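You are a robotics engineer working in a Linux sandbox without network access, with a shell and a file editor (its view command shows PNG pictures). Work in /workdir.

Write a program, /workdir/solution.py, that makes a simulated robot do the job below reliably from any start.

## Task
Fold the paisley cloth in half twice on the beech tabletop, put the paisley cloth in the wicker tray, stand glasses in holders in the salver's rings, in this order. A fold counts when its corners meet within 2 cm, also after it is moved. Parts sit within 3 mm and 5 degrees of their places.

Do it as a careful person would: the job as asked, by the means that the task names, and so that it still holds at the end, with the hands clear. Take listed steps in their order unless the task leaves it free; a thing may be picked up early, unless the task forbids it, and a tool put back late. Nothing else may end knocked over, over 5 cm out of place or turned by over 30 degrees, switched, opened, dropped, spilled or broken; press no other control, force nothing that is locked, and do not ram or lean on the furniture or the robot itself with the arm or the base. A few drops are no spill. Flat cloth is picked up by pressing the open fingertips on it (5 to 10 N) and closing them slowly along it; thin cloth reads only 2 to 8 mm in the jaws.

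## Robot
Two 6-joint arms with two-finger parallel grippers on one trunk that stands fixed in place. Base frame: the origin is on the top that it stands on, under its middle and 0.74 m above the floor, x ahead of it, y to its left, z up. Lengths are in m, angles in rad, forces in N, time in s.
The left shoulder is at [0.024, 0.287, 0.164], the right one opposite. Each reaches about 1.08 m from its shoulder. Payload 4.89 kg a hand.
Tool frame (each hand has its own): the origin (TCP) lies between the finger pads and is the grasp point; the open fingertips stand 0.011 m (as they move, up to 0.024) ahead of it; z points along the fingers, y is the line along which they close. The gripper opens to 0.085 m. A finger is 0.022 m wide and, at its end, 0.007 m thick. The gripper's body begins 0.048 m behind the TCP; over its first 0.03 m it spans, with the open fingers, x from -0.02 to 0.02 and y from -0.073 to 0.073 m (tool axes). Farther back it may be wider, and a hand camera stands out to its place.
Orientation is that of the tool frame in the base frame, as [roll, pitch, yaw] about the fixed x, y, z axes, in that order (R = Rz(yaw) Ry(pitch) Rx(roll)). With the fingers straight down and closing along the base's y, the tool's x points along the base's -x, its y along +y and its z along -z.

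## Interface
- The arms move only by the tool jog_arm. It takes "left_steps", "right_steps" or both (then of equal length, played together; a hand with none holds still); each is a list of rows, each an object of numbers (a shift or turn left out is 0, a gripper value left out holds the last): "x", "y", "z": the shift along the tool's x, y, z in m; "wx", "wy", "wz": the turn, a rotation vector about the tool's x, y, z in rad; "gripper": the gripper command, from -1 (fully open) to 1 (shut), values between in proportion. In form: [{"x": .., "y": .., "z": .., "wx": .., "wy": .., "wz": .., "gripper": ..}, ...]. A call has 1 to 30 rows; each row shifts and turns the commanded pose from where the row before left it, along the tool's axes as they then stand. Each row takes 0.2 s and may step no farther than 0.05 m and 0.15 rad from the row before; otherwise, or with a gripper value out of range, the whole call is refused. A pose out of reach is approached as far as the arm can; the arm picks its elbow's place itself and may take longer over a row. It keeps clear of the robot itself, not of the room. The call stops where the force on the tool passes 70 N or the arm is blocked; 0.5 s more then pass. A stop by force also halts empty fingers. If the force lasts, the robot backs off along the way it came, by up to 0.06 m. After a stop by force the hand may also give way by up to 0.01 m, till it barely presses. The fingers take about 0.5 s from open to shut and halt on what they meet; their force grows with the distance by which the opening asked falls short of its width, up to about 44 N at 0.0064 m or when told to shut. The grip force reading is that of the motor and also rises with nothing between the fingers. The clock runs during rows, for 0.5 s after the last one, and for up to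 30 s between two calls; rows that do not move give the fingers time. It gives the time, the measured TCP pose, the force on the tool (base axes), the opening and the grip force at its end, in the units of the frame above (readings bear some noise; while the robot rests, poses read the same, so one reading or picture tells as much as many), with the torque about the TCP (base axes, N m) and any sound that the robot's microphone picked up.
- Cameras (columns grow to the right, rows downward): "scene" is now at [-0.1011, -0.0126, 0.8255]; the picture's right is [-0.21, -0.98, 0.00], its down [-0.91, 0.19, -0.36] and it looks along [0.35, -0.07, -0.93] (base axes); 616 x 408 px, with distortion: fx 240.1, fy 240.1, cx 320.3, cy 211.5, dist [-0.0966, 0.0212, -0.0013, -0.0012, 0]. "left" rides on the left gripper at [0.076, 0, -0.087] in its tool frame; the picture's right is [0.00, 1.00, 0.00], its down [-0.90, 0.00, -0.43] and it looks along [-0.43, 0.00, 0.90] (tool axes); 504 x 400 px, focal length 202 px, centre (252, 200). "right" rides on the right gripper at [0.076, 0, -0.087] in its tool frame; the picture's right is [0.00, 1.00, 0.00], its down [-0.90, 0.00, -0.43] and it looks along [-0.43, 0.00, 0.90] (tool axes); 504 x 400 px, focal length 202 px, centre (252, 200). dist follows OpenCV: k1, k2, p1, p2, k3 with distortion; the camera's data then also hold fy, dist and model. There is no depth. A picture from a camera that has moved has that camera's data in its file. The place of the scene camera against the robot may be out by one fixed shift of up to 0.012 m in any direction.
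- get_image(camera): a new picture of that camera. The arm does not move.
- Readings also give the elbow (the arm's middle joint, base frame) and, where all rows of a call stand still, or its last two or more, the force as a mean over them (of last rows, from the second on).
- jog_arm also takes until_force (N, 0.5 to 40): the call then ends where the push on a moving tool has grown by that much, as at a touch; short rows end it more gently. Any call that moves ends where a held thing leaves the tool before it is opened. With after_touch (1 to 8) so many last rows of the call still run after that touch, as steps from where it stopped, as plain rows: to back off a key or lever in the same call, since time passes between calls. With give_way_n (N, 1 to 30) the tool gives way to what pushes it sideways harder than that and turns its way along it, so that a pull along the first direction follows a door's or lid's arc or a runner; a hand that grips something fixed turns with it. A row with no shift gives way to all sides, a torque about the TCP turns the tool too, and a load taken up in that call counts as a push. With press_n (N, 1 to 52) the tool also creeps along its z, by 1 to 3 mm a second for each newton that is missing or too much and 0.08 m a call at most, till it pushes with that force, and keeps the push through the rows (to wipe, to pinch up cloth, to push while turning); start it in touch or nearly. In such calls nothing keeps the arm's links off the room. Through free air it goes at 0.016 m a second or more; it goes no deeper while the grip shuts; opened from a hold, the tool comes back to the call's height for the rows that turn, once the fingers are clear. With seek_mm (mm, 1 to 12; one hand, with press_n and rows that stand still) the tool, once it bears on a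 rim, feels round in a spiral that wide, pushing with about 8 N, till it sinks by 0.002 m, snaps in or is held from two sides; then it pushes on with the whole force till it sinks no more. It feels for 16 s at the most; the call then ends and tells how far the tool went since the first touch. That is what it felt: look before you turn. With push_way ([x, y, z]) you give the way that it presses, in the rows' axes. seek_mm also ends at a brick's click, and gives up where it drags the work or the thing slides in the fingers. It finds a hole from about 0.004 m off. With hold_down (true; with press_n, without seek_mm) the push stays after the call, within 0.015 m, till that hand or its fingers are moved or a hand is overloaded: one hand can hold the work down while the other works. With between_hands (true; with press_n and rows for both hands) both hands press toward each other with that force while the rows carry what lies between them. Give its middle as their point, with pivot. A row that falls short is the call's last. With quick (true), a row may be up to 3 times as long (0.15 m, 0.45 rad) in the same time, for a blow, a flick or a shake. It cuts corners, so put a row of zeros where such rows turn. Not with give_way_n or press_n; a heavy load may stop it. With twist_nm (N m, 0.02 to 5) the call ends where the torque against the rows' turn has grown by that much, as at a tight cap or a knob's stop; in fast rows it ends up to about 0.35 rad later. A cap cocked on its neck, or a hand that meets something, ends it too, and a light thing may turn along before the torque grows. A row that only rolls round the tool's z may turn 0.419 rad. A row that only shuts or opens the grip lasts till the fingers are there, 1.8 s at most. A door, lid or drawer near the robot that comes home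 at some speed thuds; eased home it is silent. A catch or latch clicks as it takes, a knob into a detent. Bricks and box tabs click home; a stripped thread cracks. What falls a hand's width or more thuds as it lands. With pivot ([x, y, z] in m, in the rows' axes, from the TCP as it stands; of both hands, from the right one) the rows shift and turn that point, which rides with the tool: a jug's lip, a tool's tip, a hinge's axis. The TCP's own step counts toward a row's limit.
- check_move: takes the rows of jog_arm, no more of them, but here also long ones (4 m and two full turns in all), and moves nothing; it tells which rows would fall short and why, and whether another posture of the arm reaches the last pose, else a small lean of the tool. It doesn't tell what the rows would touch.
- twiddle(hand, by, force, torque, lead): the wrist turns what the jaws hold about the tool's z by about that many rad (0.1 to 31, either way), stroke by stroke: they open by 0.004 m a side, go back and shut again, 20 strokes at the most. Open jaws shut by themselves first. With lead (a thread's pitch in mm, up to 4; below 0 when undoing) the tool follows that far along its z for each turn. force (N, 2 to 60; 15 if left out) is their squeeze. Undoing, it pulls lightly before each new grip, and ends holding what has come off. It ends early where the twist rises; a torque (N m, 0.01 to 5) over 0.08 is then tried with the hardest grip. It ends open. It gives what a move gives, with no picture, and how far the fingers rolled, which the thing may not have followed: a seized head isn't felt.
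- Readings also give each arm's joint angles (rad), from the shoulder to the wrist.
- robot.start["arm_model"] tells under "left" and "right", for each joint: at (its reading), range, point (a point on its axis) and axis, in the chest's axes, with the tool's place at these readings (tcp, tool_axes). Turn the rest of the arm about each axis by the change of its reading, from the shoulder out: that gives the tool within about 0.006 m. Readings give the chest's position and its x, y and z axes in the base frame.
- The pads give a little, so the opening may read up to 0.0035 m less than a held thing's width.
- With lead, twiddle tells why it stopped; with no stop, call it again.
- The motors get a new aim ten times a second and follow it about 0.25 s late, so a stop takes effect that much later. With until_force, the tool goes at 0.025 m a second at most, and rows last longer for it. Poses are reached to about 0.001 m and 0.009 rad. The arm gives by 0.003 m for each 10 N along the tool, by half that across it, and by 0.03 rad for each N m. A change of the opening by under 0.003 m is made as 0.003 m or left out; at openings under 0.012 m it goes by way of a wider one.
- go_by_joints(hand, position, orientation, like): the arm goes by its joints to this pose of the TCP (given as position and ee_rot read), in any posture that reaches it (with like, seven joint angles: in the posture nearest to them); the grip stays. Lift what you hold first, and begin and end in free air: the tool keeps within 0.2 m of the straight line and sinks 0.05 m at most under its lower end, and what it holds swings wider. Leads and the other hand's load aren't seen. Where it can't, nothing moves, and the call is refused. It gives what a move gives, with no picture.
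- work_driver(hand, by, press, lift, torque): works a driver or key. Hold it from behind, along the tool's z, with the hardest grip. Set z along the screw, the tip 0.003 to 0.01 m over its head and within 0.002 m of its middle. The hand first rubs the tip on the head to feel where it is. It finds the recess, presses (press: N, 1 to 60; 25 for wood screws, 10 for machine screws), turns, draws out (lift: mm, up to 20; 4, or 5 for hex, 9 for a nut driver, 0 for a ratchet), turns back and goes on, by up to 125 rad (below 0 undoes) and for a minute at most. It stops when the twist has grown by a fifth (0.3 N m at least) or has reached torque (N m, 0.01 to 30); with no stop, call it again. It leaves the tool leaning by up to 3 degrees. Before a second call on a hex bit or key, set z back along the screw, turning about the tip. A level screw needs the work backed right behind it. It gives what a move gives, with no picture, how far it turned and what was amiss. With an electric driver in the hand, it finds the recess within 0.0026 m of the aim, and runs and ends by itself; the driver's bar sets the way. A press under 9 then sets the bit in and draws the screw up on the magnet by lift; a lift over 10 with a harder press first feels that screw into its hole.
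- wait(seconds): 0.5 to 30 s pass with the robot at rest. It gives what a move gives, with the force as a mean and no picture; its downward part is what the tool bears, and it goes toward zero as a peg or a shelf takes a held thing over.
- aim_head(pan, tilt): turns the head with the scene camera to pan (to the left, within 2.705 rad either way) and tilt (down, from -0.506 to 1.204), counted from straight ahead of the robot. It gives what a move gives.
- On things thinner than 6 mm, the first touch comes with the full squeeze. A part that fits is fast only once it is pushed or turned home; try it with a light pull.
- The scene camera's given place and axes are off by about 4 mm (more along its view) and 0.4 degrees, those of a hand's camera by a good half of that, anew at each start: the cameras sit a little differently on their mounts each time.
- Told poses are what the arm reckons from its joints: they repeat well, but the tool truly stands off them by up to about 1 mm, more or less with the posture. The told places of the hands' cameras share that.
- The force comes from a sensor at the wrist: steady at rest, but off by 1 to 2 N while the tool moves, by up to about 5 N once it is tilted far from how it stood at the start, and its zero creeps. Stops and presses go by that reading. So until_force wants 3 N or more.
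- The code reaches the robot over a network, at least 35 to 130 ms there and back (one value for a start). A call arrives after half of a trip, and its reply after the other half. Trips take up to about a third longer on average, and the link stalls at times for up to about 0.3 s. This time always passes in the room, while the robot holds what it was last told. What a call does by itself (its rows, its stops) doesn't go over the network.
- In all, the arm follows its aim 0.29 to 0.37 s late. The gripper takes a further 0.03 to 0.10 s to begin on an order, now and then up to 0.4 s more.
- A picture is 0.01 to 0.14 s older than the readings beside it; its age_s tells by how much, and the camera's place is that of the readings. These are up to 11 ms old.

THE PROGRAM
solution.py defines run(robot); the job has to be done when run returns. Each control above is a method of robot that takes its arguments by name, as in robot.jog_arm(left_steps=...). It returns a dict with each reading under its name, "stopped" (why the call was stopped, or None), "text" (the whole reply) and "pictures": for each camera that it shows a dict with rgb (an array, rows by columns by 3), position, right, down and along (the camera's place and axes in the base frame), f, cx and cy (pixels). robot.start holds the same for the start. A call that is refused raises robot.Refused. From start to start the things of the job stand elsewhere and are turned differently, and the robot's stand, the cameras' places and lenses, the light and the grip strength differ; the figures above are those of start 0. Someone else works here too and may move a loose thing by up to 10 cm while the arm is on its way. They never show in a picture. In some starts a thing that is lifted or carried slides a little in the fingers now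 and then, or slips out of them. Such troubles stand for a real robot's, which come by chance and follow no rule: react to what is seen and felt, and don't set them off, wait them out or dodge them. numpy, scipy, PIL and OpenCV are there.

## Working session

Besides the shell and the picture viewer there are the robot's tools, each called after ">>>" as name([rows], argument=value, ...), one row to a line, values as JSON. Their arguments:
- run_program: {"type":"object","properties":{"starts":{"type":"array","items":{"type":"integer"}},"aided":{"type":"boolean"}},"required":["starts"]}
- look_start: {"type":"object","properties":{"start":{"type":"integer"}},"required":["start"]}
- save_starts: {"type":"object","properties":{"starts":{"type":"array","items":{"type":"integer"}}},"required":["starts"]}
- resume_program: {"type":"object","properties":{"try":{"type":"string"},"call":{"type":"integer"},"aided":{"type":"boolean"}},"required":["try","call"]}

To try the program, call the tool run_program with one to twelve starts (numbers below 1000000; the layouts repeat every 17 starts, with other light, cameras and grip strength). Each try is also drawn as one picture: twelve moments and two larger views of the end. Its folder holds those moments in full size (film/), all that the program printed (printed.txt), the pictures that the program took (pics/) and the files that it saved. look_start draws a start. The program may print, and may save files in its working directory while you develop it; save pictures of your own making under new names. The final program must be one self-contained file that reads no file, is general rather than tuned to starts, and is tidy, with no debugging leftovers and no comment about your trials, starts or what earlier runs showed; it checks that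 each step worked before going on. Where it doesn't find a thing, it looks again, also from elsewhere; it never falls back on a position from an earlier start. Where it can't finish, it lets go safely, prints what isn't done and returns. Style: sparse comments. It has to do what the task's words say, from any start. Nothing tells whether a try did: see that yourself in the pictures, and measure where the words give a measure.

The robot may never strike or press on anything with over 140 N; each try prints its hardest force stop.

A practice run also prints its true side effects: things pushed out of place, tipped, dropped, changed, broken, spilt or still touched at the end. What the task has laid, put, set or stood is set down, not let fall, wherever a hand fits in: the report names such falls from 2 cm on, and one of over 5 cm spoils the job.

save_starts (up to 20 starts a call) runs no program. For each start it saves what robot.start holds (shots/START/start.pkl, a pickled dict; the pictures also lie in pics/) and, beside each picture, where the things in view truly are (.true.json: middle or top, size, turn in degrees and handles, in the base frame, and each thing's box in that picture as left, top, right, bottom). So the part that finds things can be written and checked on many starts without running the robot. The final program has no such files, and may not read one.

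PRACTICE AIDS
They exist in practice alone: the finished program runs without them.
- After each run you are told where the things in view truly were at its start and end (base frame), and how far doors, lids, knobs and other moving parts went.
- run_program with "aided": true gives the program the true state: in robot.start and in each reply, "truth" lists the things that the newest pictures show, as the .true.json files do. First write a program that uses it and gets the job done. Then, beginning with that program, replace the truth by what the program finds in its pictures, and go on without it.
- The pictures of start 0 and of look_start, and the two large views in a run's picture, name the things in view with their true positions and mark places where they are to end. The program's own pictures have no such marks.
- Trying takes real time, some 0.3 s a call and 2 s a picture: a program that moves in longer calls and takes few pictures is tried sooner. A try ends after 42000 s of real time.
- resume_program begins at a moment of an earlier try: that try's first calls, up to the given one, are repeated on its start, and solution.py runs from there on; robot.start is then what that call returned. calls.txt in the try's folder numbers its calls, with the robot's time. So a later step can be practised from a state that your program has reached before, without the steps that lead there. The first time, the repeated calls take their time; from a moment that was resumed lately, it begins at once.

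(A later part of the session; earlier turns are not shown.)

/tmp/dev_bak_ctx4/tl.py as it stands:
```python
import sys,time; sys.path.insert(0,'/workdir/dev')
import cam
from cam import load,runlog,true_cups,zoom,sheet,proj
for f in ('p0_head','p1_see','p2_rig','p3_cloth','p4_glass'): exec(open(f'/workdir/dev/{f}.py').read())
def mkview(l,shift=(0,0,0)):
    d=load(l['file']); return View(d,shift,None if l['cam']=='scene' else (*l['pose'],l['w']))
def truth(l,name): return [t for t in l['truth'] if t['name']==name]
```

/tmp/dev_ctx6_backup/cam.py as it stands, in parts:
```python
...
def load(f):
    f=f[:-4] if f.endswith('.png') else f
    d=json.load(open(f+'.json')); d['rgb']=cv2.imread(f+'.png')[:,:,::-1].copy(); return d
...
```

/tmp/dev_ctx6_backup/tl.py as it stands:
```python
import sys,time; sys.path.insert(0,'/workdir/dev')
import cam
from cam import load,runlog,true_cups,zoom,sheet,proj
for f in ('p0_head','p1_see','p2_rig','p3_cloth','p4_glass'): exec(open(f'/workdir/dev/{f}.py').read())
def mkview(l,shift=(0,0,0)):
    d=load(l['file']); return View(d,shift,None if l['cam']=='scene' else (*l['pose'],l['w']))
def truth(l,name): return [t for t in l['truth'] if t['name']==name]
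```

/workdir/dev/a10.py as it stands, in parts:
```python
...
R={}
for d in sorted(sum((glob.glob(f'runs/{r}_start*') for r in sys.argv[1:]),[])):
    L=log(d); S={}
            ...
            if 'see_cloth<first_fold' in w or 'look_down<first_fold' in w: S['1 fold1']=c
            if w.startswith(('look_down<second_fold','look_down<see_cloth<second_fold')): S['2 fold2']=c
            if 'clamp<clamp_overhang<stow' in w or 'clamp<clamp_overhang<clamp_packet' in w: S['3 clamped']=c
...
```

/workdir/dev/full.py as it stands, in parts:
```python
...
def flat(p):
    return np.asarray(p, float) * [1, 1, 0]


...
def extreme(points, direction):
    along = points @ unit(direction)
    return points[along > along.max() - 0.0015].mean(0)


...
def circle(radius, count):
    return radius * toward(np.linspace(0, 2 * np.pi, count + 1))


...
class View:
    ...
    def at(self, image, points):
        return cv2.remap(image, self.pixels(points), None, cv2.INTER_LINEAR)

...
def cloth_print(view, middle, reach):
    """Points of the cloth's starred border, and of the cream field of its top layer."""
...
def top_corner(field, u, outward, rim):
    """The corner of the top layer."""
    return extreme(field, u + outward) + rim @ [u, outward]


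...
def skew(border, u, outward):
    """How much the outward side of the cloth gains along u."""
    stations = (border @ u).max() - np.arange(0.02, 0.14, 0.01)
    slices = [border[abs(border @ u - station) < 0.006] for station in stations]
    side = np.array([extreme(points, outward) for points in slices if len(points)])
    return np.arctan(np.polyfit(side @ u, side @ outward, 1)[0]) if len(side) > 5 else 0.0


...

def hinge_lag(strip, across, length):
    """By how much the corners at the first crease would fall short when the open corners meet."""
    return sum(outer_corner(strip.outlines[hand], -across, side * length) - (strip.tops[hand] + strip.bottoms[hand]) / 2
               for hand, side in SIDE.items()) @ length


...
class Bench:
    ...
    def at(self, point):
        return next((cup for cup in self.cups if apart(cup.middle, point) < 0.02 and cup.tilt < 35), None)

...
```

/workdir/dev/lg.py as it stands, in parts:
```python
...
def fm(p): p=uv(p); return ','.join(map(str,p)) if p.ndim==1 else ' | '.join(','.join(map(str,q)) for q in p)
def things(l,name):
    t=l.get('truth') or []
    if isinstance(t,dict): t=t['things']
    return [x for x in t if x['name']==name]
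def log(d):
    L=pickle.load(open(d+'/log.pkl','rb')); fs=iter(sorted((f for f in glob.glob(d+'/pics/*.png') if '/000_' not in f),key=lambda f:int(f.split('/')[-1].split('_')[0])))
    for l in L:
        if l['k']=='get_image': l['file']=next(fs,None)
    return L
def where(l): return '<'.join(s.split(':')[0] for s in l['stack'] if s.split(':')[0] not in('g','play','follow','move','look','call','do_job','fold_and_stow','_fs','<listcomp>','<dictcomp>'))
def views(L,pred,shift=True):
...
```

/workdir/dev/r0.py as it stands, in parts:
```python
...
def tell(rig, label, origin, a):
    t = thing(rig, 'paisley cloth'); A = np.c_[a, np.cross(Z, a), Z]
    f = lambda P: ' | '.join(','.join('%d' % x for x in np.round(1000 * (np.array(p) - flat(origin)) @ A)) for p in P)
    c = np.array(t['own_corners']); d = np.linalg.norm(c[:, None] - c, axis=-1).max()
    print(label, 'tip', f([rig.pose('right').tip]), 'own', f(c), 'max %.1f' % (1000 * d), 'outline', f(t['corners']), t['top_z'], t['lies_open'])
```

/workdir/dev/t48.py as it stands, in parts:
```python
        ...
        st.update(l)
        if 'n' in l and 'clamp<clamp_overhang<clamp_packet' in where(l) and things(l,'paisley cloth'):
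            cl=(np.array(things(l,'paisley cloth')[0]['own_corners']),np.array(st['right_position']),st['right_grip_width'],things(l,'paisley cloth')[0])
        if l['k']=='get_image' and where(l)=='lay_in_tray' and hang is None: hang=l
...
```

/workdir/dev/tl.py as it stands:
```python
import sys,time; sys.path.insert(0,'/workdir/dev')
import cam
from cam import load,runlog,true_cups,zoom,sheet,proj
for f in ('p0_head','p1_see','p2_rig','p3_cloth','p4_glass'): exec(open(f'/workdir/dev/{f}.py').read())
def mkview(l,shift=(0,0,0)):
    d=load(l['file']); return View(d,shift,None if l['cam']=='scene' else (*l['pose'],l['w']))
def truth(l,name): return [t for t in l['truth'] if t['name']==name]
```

View /tmp/m.png

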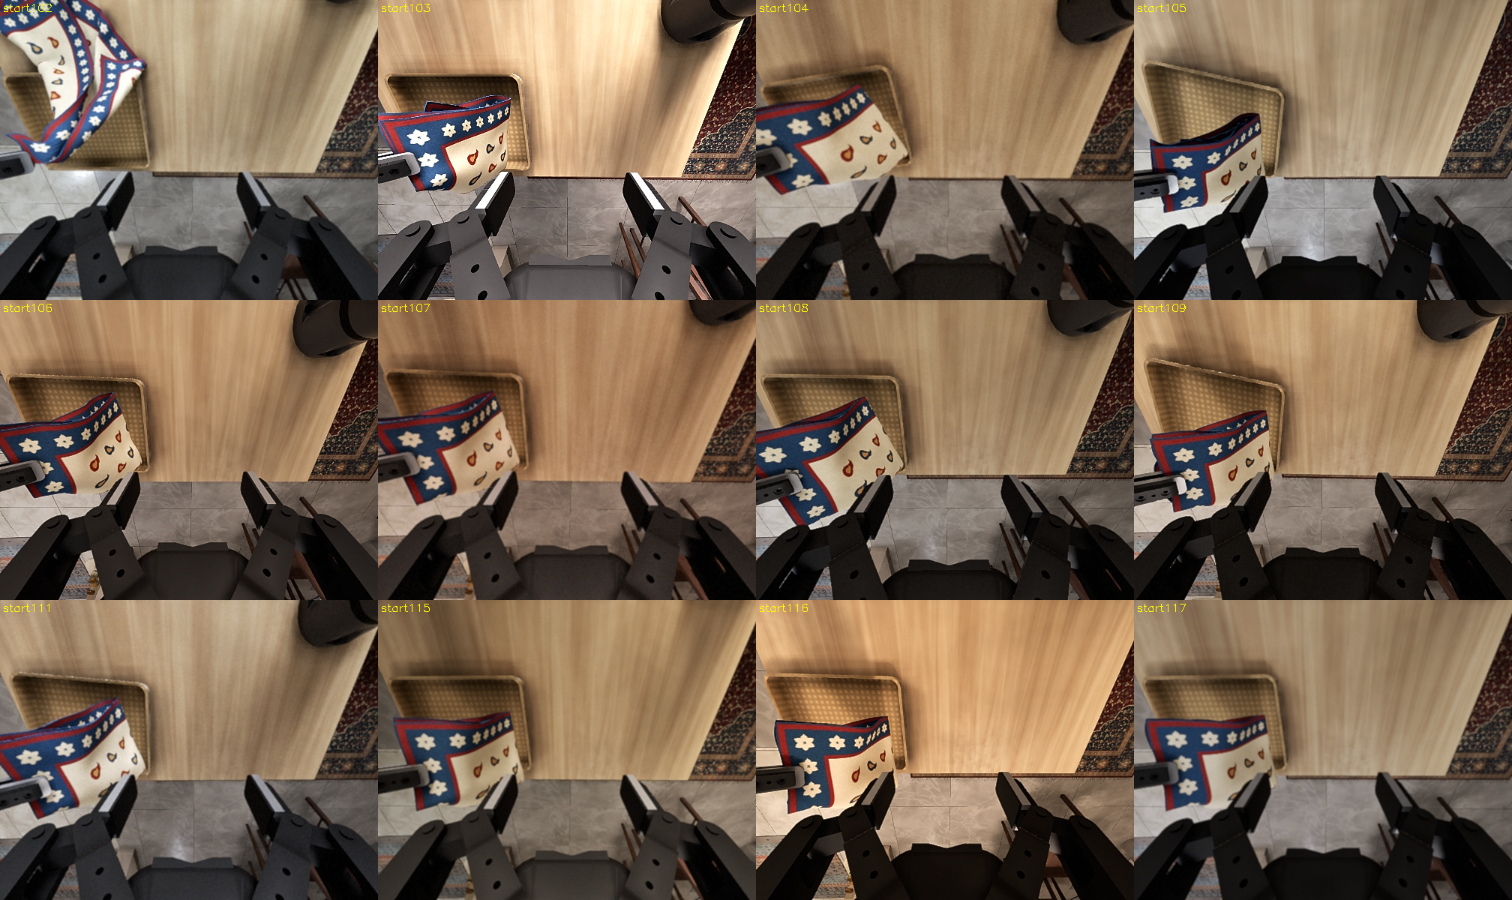

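```bash
cd /workdir; python3 - <<'E'
import pickle,numpy as np
s=pickle.load(open('shots/0/start.pkl','rb'))
print({k:(np.round(v,4).tolist()) for k,v in s['arm_model']['right'].items()})
E
```

```text
  File "<stdin>", line 3, in <module>
    return _wrapfunc(a, 'round', decimals=decimals, out=out)
    return _wrapit(obj, method, *args, **kwds)
    result = getattr(arr, method)(*args, **kwds)
numpy._core._exceptions._UFuncOutputCastingError: Cannot cast ufunc 'multiply' output from dtype('float64') to dtype('bool') with casting rule 'same_kind'
```

View /workdir/runs/022_start102/pics/131_right.png

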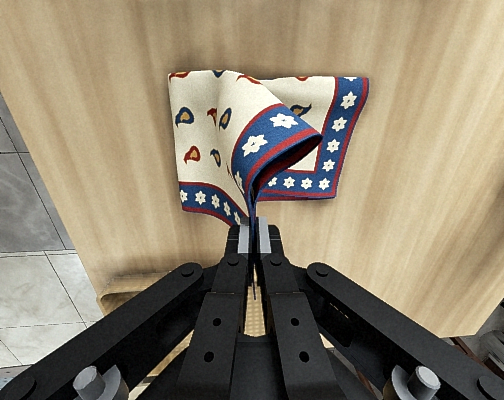

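```bash
cd /workdir/dev; cat > t49.py <<'E'
from lg import *
from tl import *
import cv2
tiles=[]; E={}
for d in sorted(sum((glob.glob(f'runs/{r}') for r in sys.argv[1:]),[])):
    L=log(d)
    ls=[l for l in L if l['k']=='get_image' and where(l).startswith(('look_down<see_cloth<second_fold','look_down<second_fold'))]
    if not ls: continue
    t=things(ls[-1],'paisley cloth')[0]; m=flat(t['centre'])
    view=views(L,lambda l:l is ls[-1])[0]
    a,b=np.meshgrid(np.arange(130,-130,-1)*.001,np.arange(110,-110,-1)*.001)
    plan=m+a[...,None]*V+b[...,None]*U+0.009*Z
    im=np.uint8(np.clip(view.at(view.rgb,plan),0,255)).copy()
    C=np.array(t['own_corners'])
    for k,c in enumerate(C):
        x,y=130-1000*(c-m)@V,110-1000*(c-m)@U; cv2.circle(im,(int(x),int(y)),2,(0,255,0),-1)
    cv2.putText(im,d[5:],(3,15),0,.5,(255,255,0)); tiles.append(im)
    print(d[5:],fm(C-C.mean(0)),'top-bottom',fm(C[:2].mean(0)-C[2:].mean(0)),'top_z',t['top_z'],t['lies_open'],'lag',[round(1000*l['out']) for l in L if l.get('name')=='hinge_lag'])
tiles+=[0*tiles[0]]*(-len(tiles)%6)
cv2.imwrite('/tmp/m.png',np.vstack([np.hstack(tiles[k:k+6]) for k in range(0,len(tiles),6)])[...,::-1])
E
python3 t49.py '021*' '022*'
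```

```text
021_start102 0,12,-3 | 1,1,6 | 0,-2,-3 | -1,-11,-1 top-bottom 1,13,3 top_z 0.043 0.27 lag [19]
021_start103 2,6,-1 | 1,2,3 | -2,0,-2 | -1,-8,0 top-bottom 3,7,2 top_z 0.037 0.27 lag [14]
021_start104 2,5,0 | 5,-1,2 | -2,2,-2 | -5,-6,0 top-bottom 7,4,2 top_z 0.032 0.28 lag [15]
021_start105 1,8,-2 | 2,0,3 | -2,0,-2 | -1,-8,0 top-bottom 3,8,2 top_z 0.038 0.27 lag [18]
021_start106 1,8,-2 | 4,6,6 | -1,-3,-2 | -4,-11,0 top-bottom 5,14,3 top_z 0.041 0.27 lag [17]
021_start107 2,12,-2 | 3,1,3 | -3,-2,-2 | -2,-10,0 top-bottom 5,12,2 top_z 0.039 0.28 lag [17]
021_start108 -2,12,-2 | 0,-1,3 | -2,0,-2 | 4,-11,0 top-bottom -2,11,2 top_z 0.039 0.27 lag [14]
021_start109 0,10,-2 | 1,0,9 | -4,0,-4 | 3,-10,-2 top-bottom 1,11,7 top_z 0.038 0.26 lag [13]
021_start110 2,7,-2 | 4,-1,3 | -2,0,-2 | -5,-7,0 top-bottom 6,6,2 top_z 0.039 0.27 lag [18]
021_start112 1,12,-2 | 1,0,6 | -3,-1,-2 | 1,-11,-1 top-bottom 2,12,3 top_z 0.038 0.27 lag [16]
021_start115 1,9,-2 | 5,1,3 | -4,0,-2 | -1,-10,0 top-bottom 5,10,2 top_z 0.039 0.27 lag [15]
022_start102 -26,17,-4 | -31,11,0 | 32,-12,-4 | 25,-16,7 top-bottom -57,28,-4 top_z 0.026 0.3 lag [21]
022_start103 3,11,-1 | -2,7,1 | -2,-6,-1 | 1,-12,1 top-bottom 1,18,0 top_z 0.043 0.26 lag [16]
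022_start104 2,7,0 | -1,7,4 | 2,-5,-2 | -3,-8,0 top-bottom 1,14,3 top_z 0.027 0.27 lag [17]
022_start105 1,10,-1 | -2,7,7 | -2,-4,-4 | 4,-13,-3 top-bottom -1,17,7 top_z 0.021 0.27 lag [15]
022_start106 5,7,-1 | 1,6,2 | 2,-6,-1 | -7,-8,1 top-bottom 6,13,0 top_z 0.034 0.28 lag [19]
022_start107 1,9,0 | -1,6,2 | 2,-5,-2 | -1,-10,0 top-bottom -1,15,2 top_z 0.029 0.27 lag [18]
022_start108 3,7,-2 | -2,7,3 | -2,-5,-2 | 1,-9,0 top-bottom 0,14,2 top_z 0.023 0.27 lag [14]
022_start109 1,10,-1 | -2,7,1 | 0,-5,-1 | 0,-12,1 top-bottom -1,17,0 top_z 0.04 0.27 lag [15]
022_start111 3,7,0 | -2,6,3 | 3,-5,-2 | -4,-7,0 top-bottom 2,12,3 top_z 0.033 0.26 lag [19]
022_start115 2,10,-1 | -1,7,2 | 1,-7,-1 | -2,-10,1 top-bottom 1,17,0 top_z 0.041 0.27 lag [17]
022_start116 1,8,-1 | -1,6,1 | 1,-6,-1 | -2,-9,1 top-bottom 1,15,0 top_z 0.04 0.27 lag [18]
022_start117 1,8,-1 | -2,6,1 | 2,-5,-1 | -1,-9,1 top-bottom -1,14,0 top_z 0.039 0.27 lag [17]
```

View /tmp/m.png

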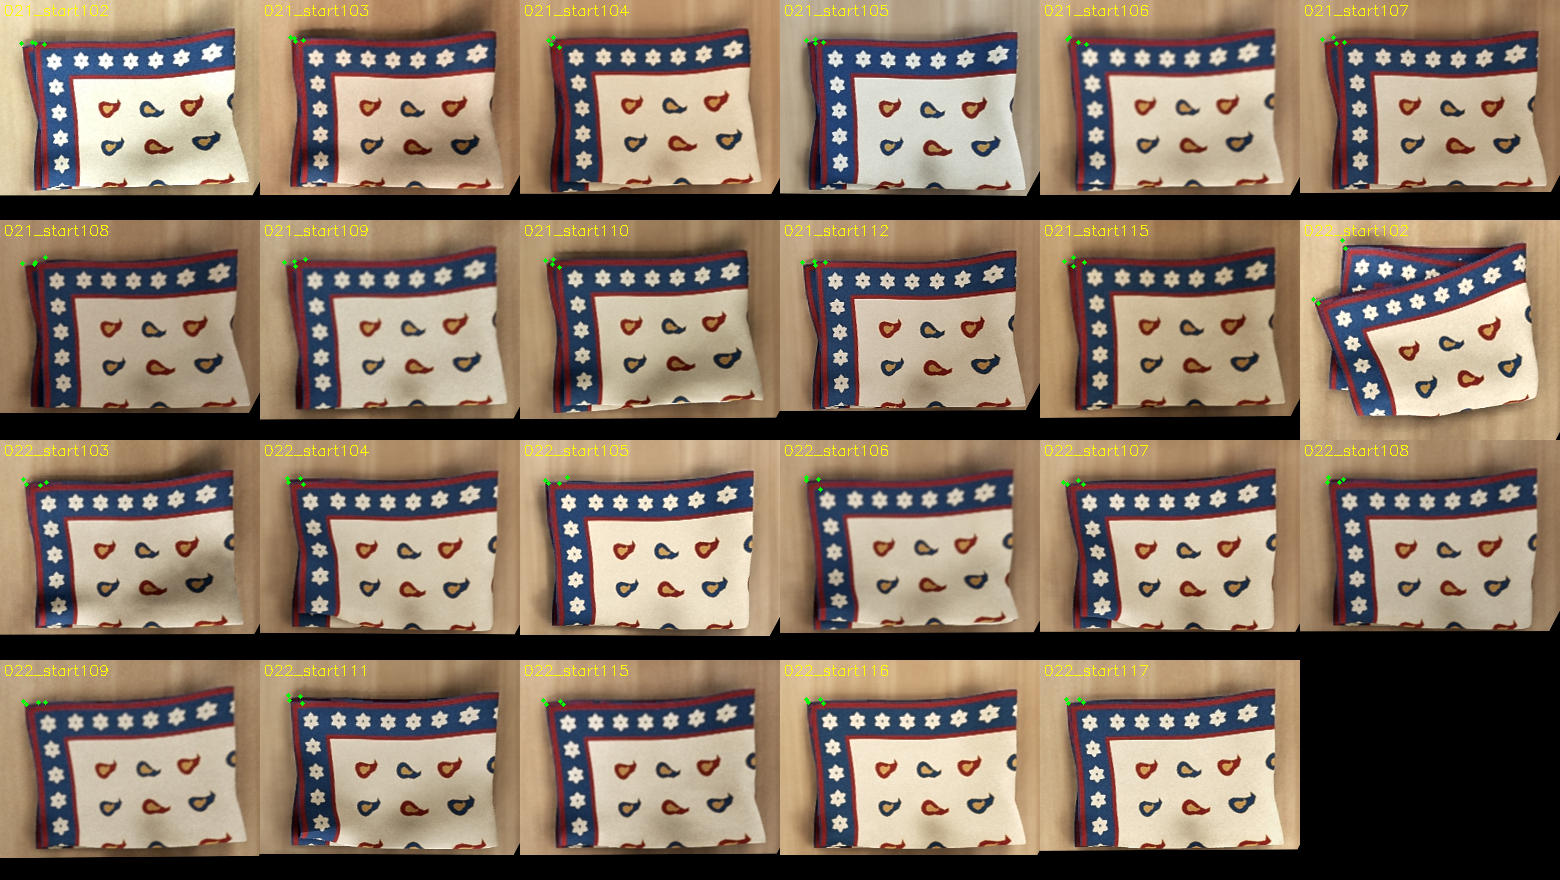

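```bash
cd /workdir/dev
cat > t50.py <<'E'
from lg import *
from tl import *
def skew2(border,u,v):
    stations = (border @ v).min() + np.arange(0.05, 0.17, 0.01)
    slices = [border[abs(border @ v - station) < 0.006] for station in stations]
    side = np.array([extreme(points, u) for points in slices if len(points)])
    return np.arctan(np.polyfit(side @ v, side @ u, 1)[0]) if len(side) > 5 else 0.0
E=[]
for d in sorted(sum((glob.glob(f'runs/{r}') for r in sys.argv[1:]),[])):
    L=log(d)
    mid=[l for l in L if l['k']=='get_image' and where(l)=='second_fold']
    pre=[l for l in L if l['k']=='get_image' and 'clamp_overhang<second_fold' in where(l)]
    if not mid: continue
    strip=[l for l in L if l.get('name')=='first_fold'][0]['out']
    C=np.array(things(mid[0],'paisley cloth')[0]['own_corners']); P=np.array(things(pre[-1],'paisley cloth')[0]['own_corners'])
    guess=flat(P[:2].mean(0))+.4*V
    view=views(L,lambda l:l is mid[0])[0]; out=[]
    for back,reach in((.02,.1),(.025,.07),(.02,.06),(.015,.055)):
        try: out.append(top_corner(cloth_print(view,guess-back*(U+V),reach)[1],U,V,strip['rims']['left'])-C[3])
        except Trouble: out.append(np.ones(3))
    vw=views(L,lambda l:l is pre[-1])[0]; border=cloth_print(vw,flat(P[1])-.04*U,.17)[0]
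    run=P[2:].mean(0)-P[:2].mean(0)
    print(d[5:],'dead',fm(guess-C[2:].mean(0)),'err',fm(np.array(out)),'skew true %.3f old %.3f new %.3f'%(np.arctan2(run@U,run@V),skew(border,U,-V),skew2(border,U,V)))
E
python3 t50.py '020*' '021*' '022*'; python3 - <<'E'
import pickle,numpy as np
s=pickle.load(open('/workdir/shots/0/start.pkl','rb'))
for k,v in s['arm_model']['right'].items(): print(k,v)
E
```

```text
020_start1 dead -7,8,-7 err 39,0,-13 | 39,0,-13 | 39,0,-13 | 39,0,-13 skew true 0.018 old 0.019 new 0.016
020_start13 dead 1,3,-7 err 2,0,-12 | 2,0,-12 | 2,0,-12 | 2,0,-12 skew true -0.002 old 0.050 new -0.035
020_start14 dead -8,4,-8 err 4,1,-15 | 4,1,-15 | 4,1,-15 | 4,2,-15 skew true 0.021 old 0.108 new -0.020
020_start15 dead -6,4,-7 err 1,-2,-12 | 1,-2,-12 | 1,-2,-12 | 1,-1,-12 skew true 0.014 old 0.093 new -0.048
020_start16 dead 6,8,-2 err 3,2,-4 | 3,2,-4 | 3,2,-4 | 3,2,-4 skew true -0.016 old 0.105 new -0.008
020_start3 dead -7,2,-8 err 2,-2,-15 | 1,-2,-15 | 2,-2,-15 | 2,-2,-15 skew true 0.019 old 0.115 new -0.039
020_start5 dead 0,3,-8 err 4,1,-14 | 4,1,-14 | 4,1,-14 | 4,1,-14 skew true -0.001 old 0.082 new -0.050
020_start6 dead -14,4,-3 err 7,-1,-5 | 7,-1,-5 | 7,-1,-5 | 8,-1,-5 skew true 0.035 old 0.141 new -0.021
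020_start7 dead -4,5,-8 err 6,2,-14 | 5,2,-14 | 6,2,-14 | 6,2,-14 skew true 0.010 old 0.092 new -0.046
020_start9 dead -4,2,-7 err 2,0,-13 | 2,0,-13 | 2,0,-13 | 2,0,-13 skew true 0.010 old 0.099 new -0.066
021_start102 dead 7,2,-7 err -1,-3,-12 | -2,-3,-12 | -1,-3,-12 | -1,-3,-12 skew true -0.017 old 0.056 new 0.004
021_start103 dead 1,5,-8 err 2,3,-15 | 2,3,-15 | 2,3,-15 | 2,3,-15 skew true -0.002 old 0.064 new 0.029
021_start104 dead 4,3,-8 err 4,-2,-14 | 4,-3,-14 | 4,-2,-14 | 4,-2,-14 skew true -0.008 old 0.068 new 0.043
021_start105 dead 1,3,-7 err 2,2,-13 | 3,2,-13 | 2,2,-13 | 2,2,-13 skew true -0.004 old 0.079 new 0.015
021_start106 dead 3,3,-7 err 3,3,-13 | 3,3,-13 | 3,3,-13 | 3,3,-13 skew true -0.006 old 0.038 new 0.029
021_start107 dead 3,3,-7 err 2,0,-12 | 2,0,-12 | 2,0,-12 | 2,0,-12 skew true -0.007 old 0.071 new 0.031
021_start108 dead 4,5,-8 err 2,2,-14 | 2,2,-14 | 2,2,-14 | 2,2,-14 skew true -0.011 old 0.046 new 0.023
021_start109 dead 12,5,-7 err 0,1,-13 | 0,1,-13 | 0,1,-13 | 26,23,-13 skew true -0.030 old 0.028 new -0.003
021_start110 dead 2,2,-8 err 1,-1,-14 | 1,-1,-14 | 1,-1,-14 | 1,-1,-14 skew true -0.006 old 0.071 new 0.030
021_start112 dead 7,2,-8 err 2,1,-15 | 2,0,-15 | 2,1,-15 | 3,1,-15 skew true -0.018 old 0.078 new 0.017
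021_start115 dead 12,3,-8 err 2,-1,-14 | 2,-1,-14 | 2,-1,-14 | 30,23,-14 skew true -0.029 old 0.036 new 0.014
022_start102 dead -3,2,-7 err -47,0,-12 | 0,-2,-12 | 0,-3,-12 | 0,-2,-12 skew true 0.010 old 0.088 new 0.008
022_start103 dead 6,5,-8 err 3,4,-14 | 3,4,-14 | 3,4,-14 | 3,4,-14 skew true -0.014 old 0.065 new 0.006
022_start104 dead -4,3,-7 err 3,-1,-12 | 2,-1,-12 | 3,-1,-12 | 3,-1,-12 skew true 0.009 old 0.089 new 0.014
022_start105 dead -1,9,-8 err 2,4,-15 | 2,3,-15 | 2,4,-15 | 2,4,-15 skew true 0.003 old 0.057 new 0.021
022_start106 dead -4,1,-6 err 3,1,-11 | 4,1,-11 | 3,1,-11 | 3,1,-11 skew true 0.009 old 0.086 new 0.037
022_start107 dead -4,2,-6 err 1,-2,-11 | 1,-2,-11 | 1,-2,-11 | 1,-2,-11 skew true 0.009 old 0.077 new 0.052
022_start108 dead 0,2,-7 err 0,0,-13 | 0,0,-13 | 0,0,-13 | 1,0,-13 skew true -0.001 old 0.071 new 0.005
022_start109 dead 9,5,-10 err 5,-1,-18 | 5,-1,-18 | 5,-1,-18 | 5,-1,-18 skew true -0.023 old 0.028 new 0.007
022_start111 dead -8,2,-7 err 1,-1,-12 | 1,-1,-12 | 1,-1,-12 | 1,-1,-12 skew true 0.020 old 0.112 new 0.041
022_start115 dead 1,3,-7 err 4,1,-13 | 4,1,-13 | 4,1,-13 | 4,1,-13 skew true -0.002 old 0.075 new 0.015
022_start116 dead -1,2,-8 err 2,-1,-14 | 2,-1,-14 | 2,-1,-14 | 2,-1,-14 skew true 0.004 old 0.058 new 0.041
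022_start117 dead -3,1,-7 err 0,-2,-13 | 0,-2,-13 | 0,-2,-13 | 0,-2,-13 skew true 0.007 old 0.076 new 0.047
at [-0.13806, 0.23824, 0.0, 1.46049, 1.69978, 1.5708, -0.13788]
range [[-2.96706, 2.96706], [-1.65806, 1.95477], [0.0, 0.0], [0.03491, 2.86234], [-1.15192, 4.76475], [-2.96706, 2.96706], [-3.05433, 3.05433]]
point [[0.06, -0.42, 0.0], [0.079, -0.2833, 0.0], [0.079, -0.2833, 0.0], [0.1603, -0.4269, 0.413], [0.5454, -0.4803, 0.3631], [0.5629, -0.3545, 0.3631], [0.662, -0.3683, 0.2632]]
axis [[0.0, 0.0, 1.0], [0.1376, 0.9905, 0.0], [0.0, 0.0, 0.0], [0.1376, 0.9905, 0.0], [-0.1376, -0.9905, 0.0], [-0.9905, 0.1376, -0.0011], [0.0011, -0.0001, -1.0]]
slides [False, False, False, False, False, False, False]
tcp [0.6622, -0.3683, 0.1211]
tool_axes [[-1.0, 0.0001, -0.0011], [0.0001, 1.0, -0.0001], [0.0011, -0.0001, -1.0]]
```

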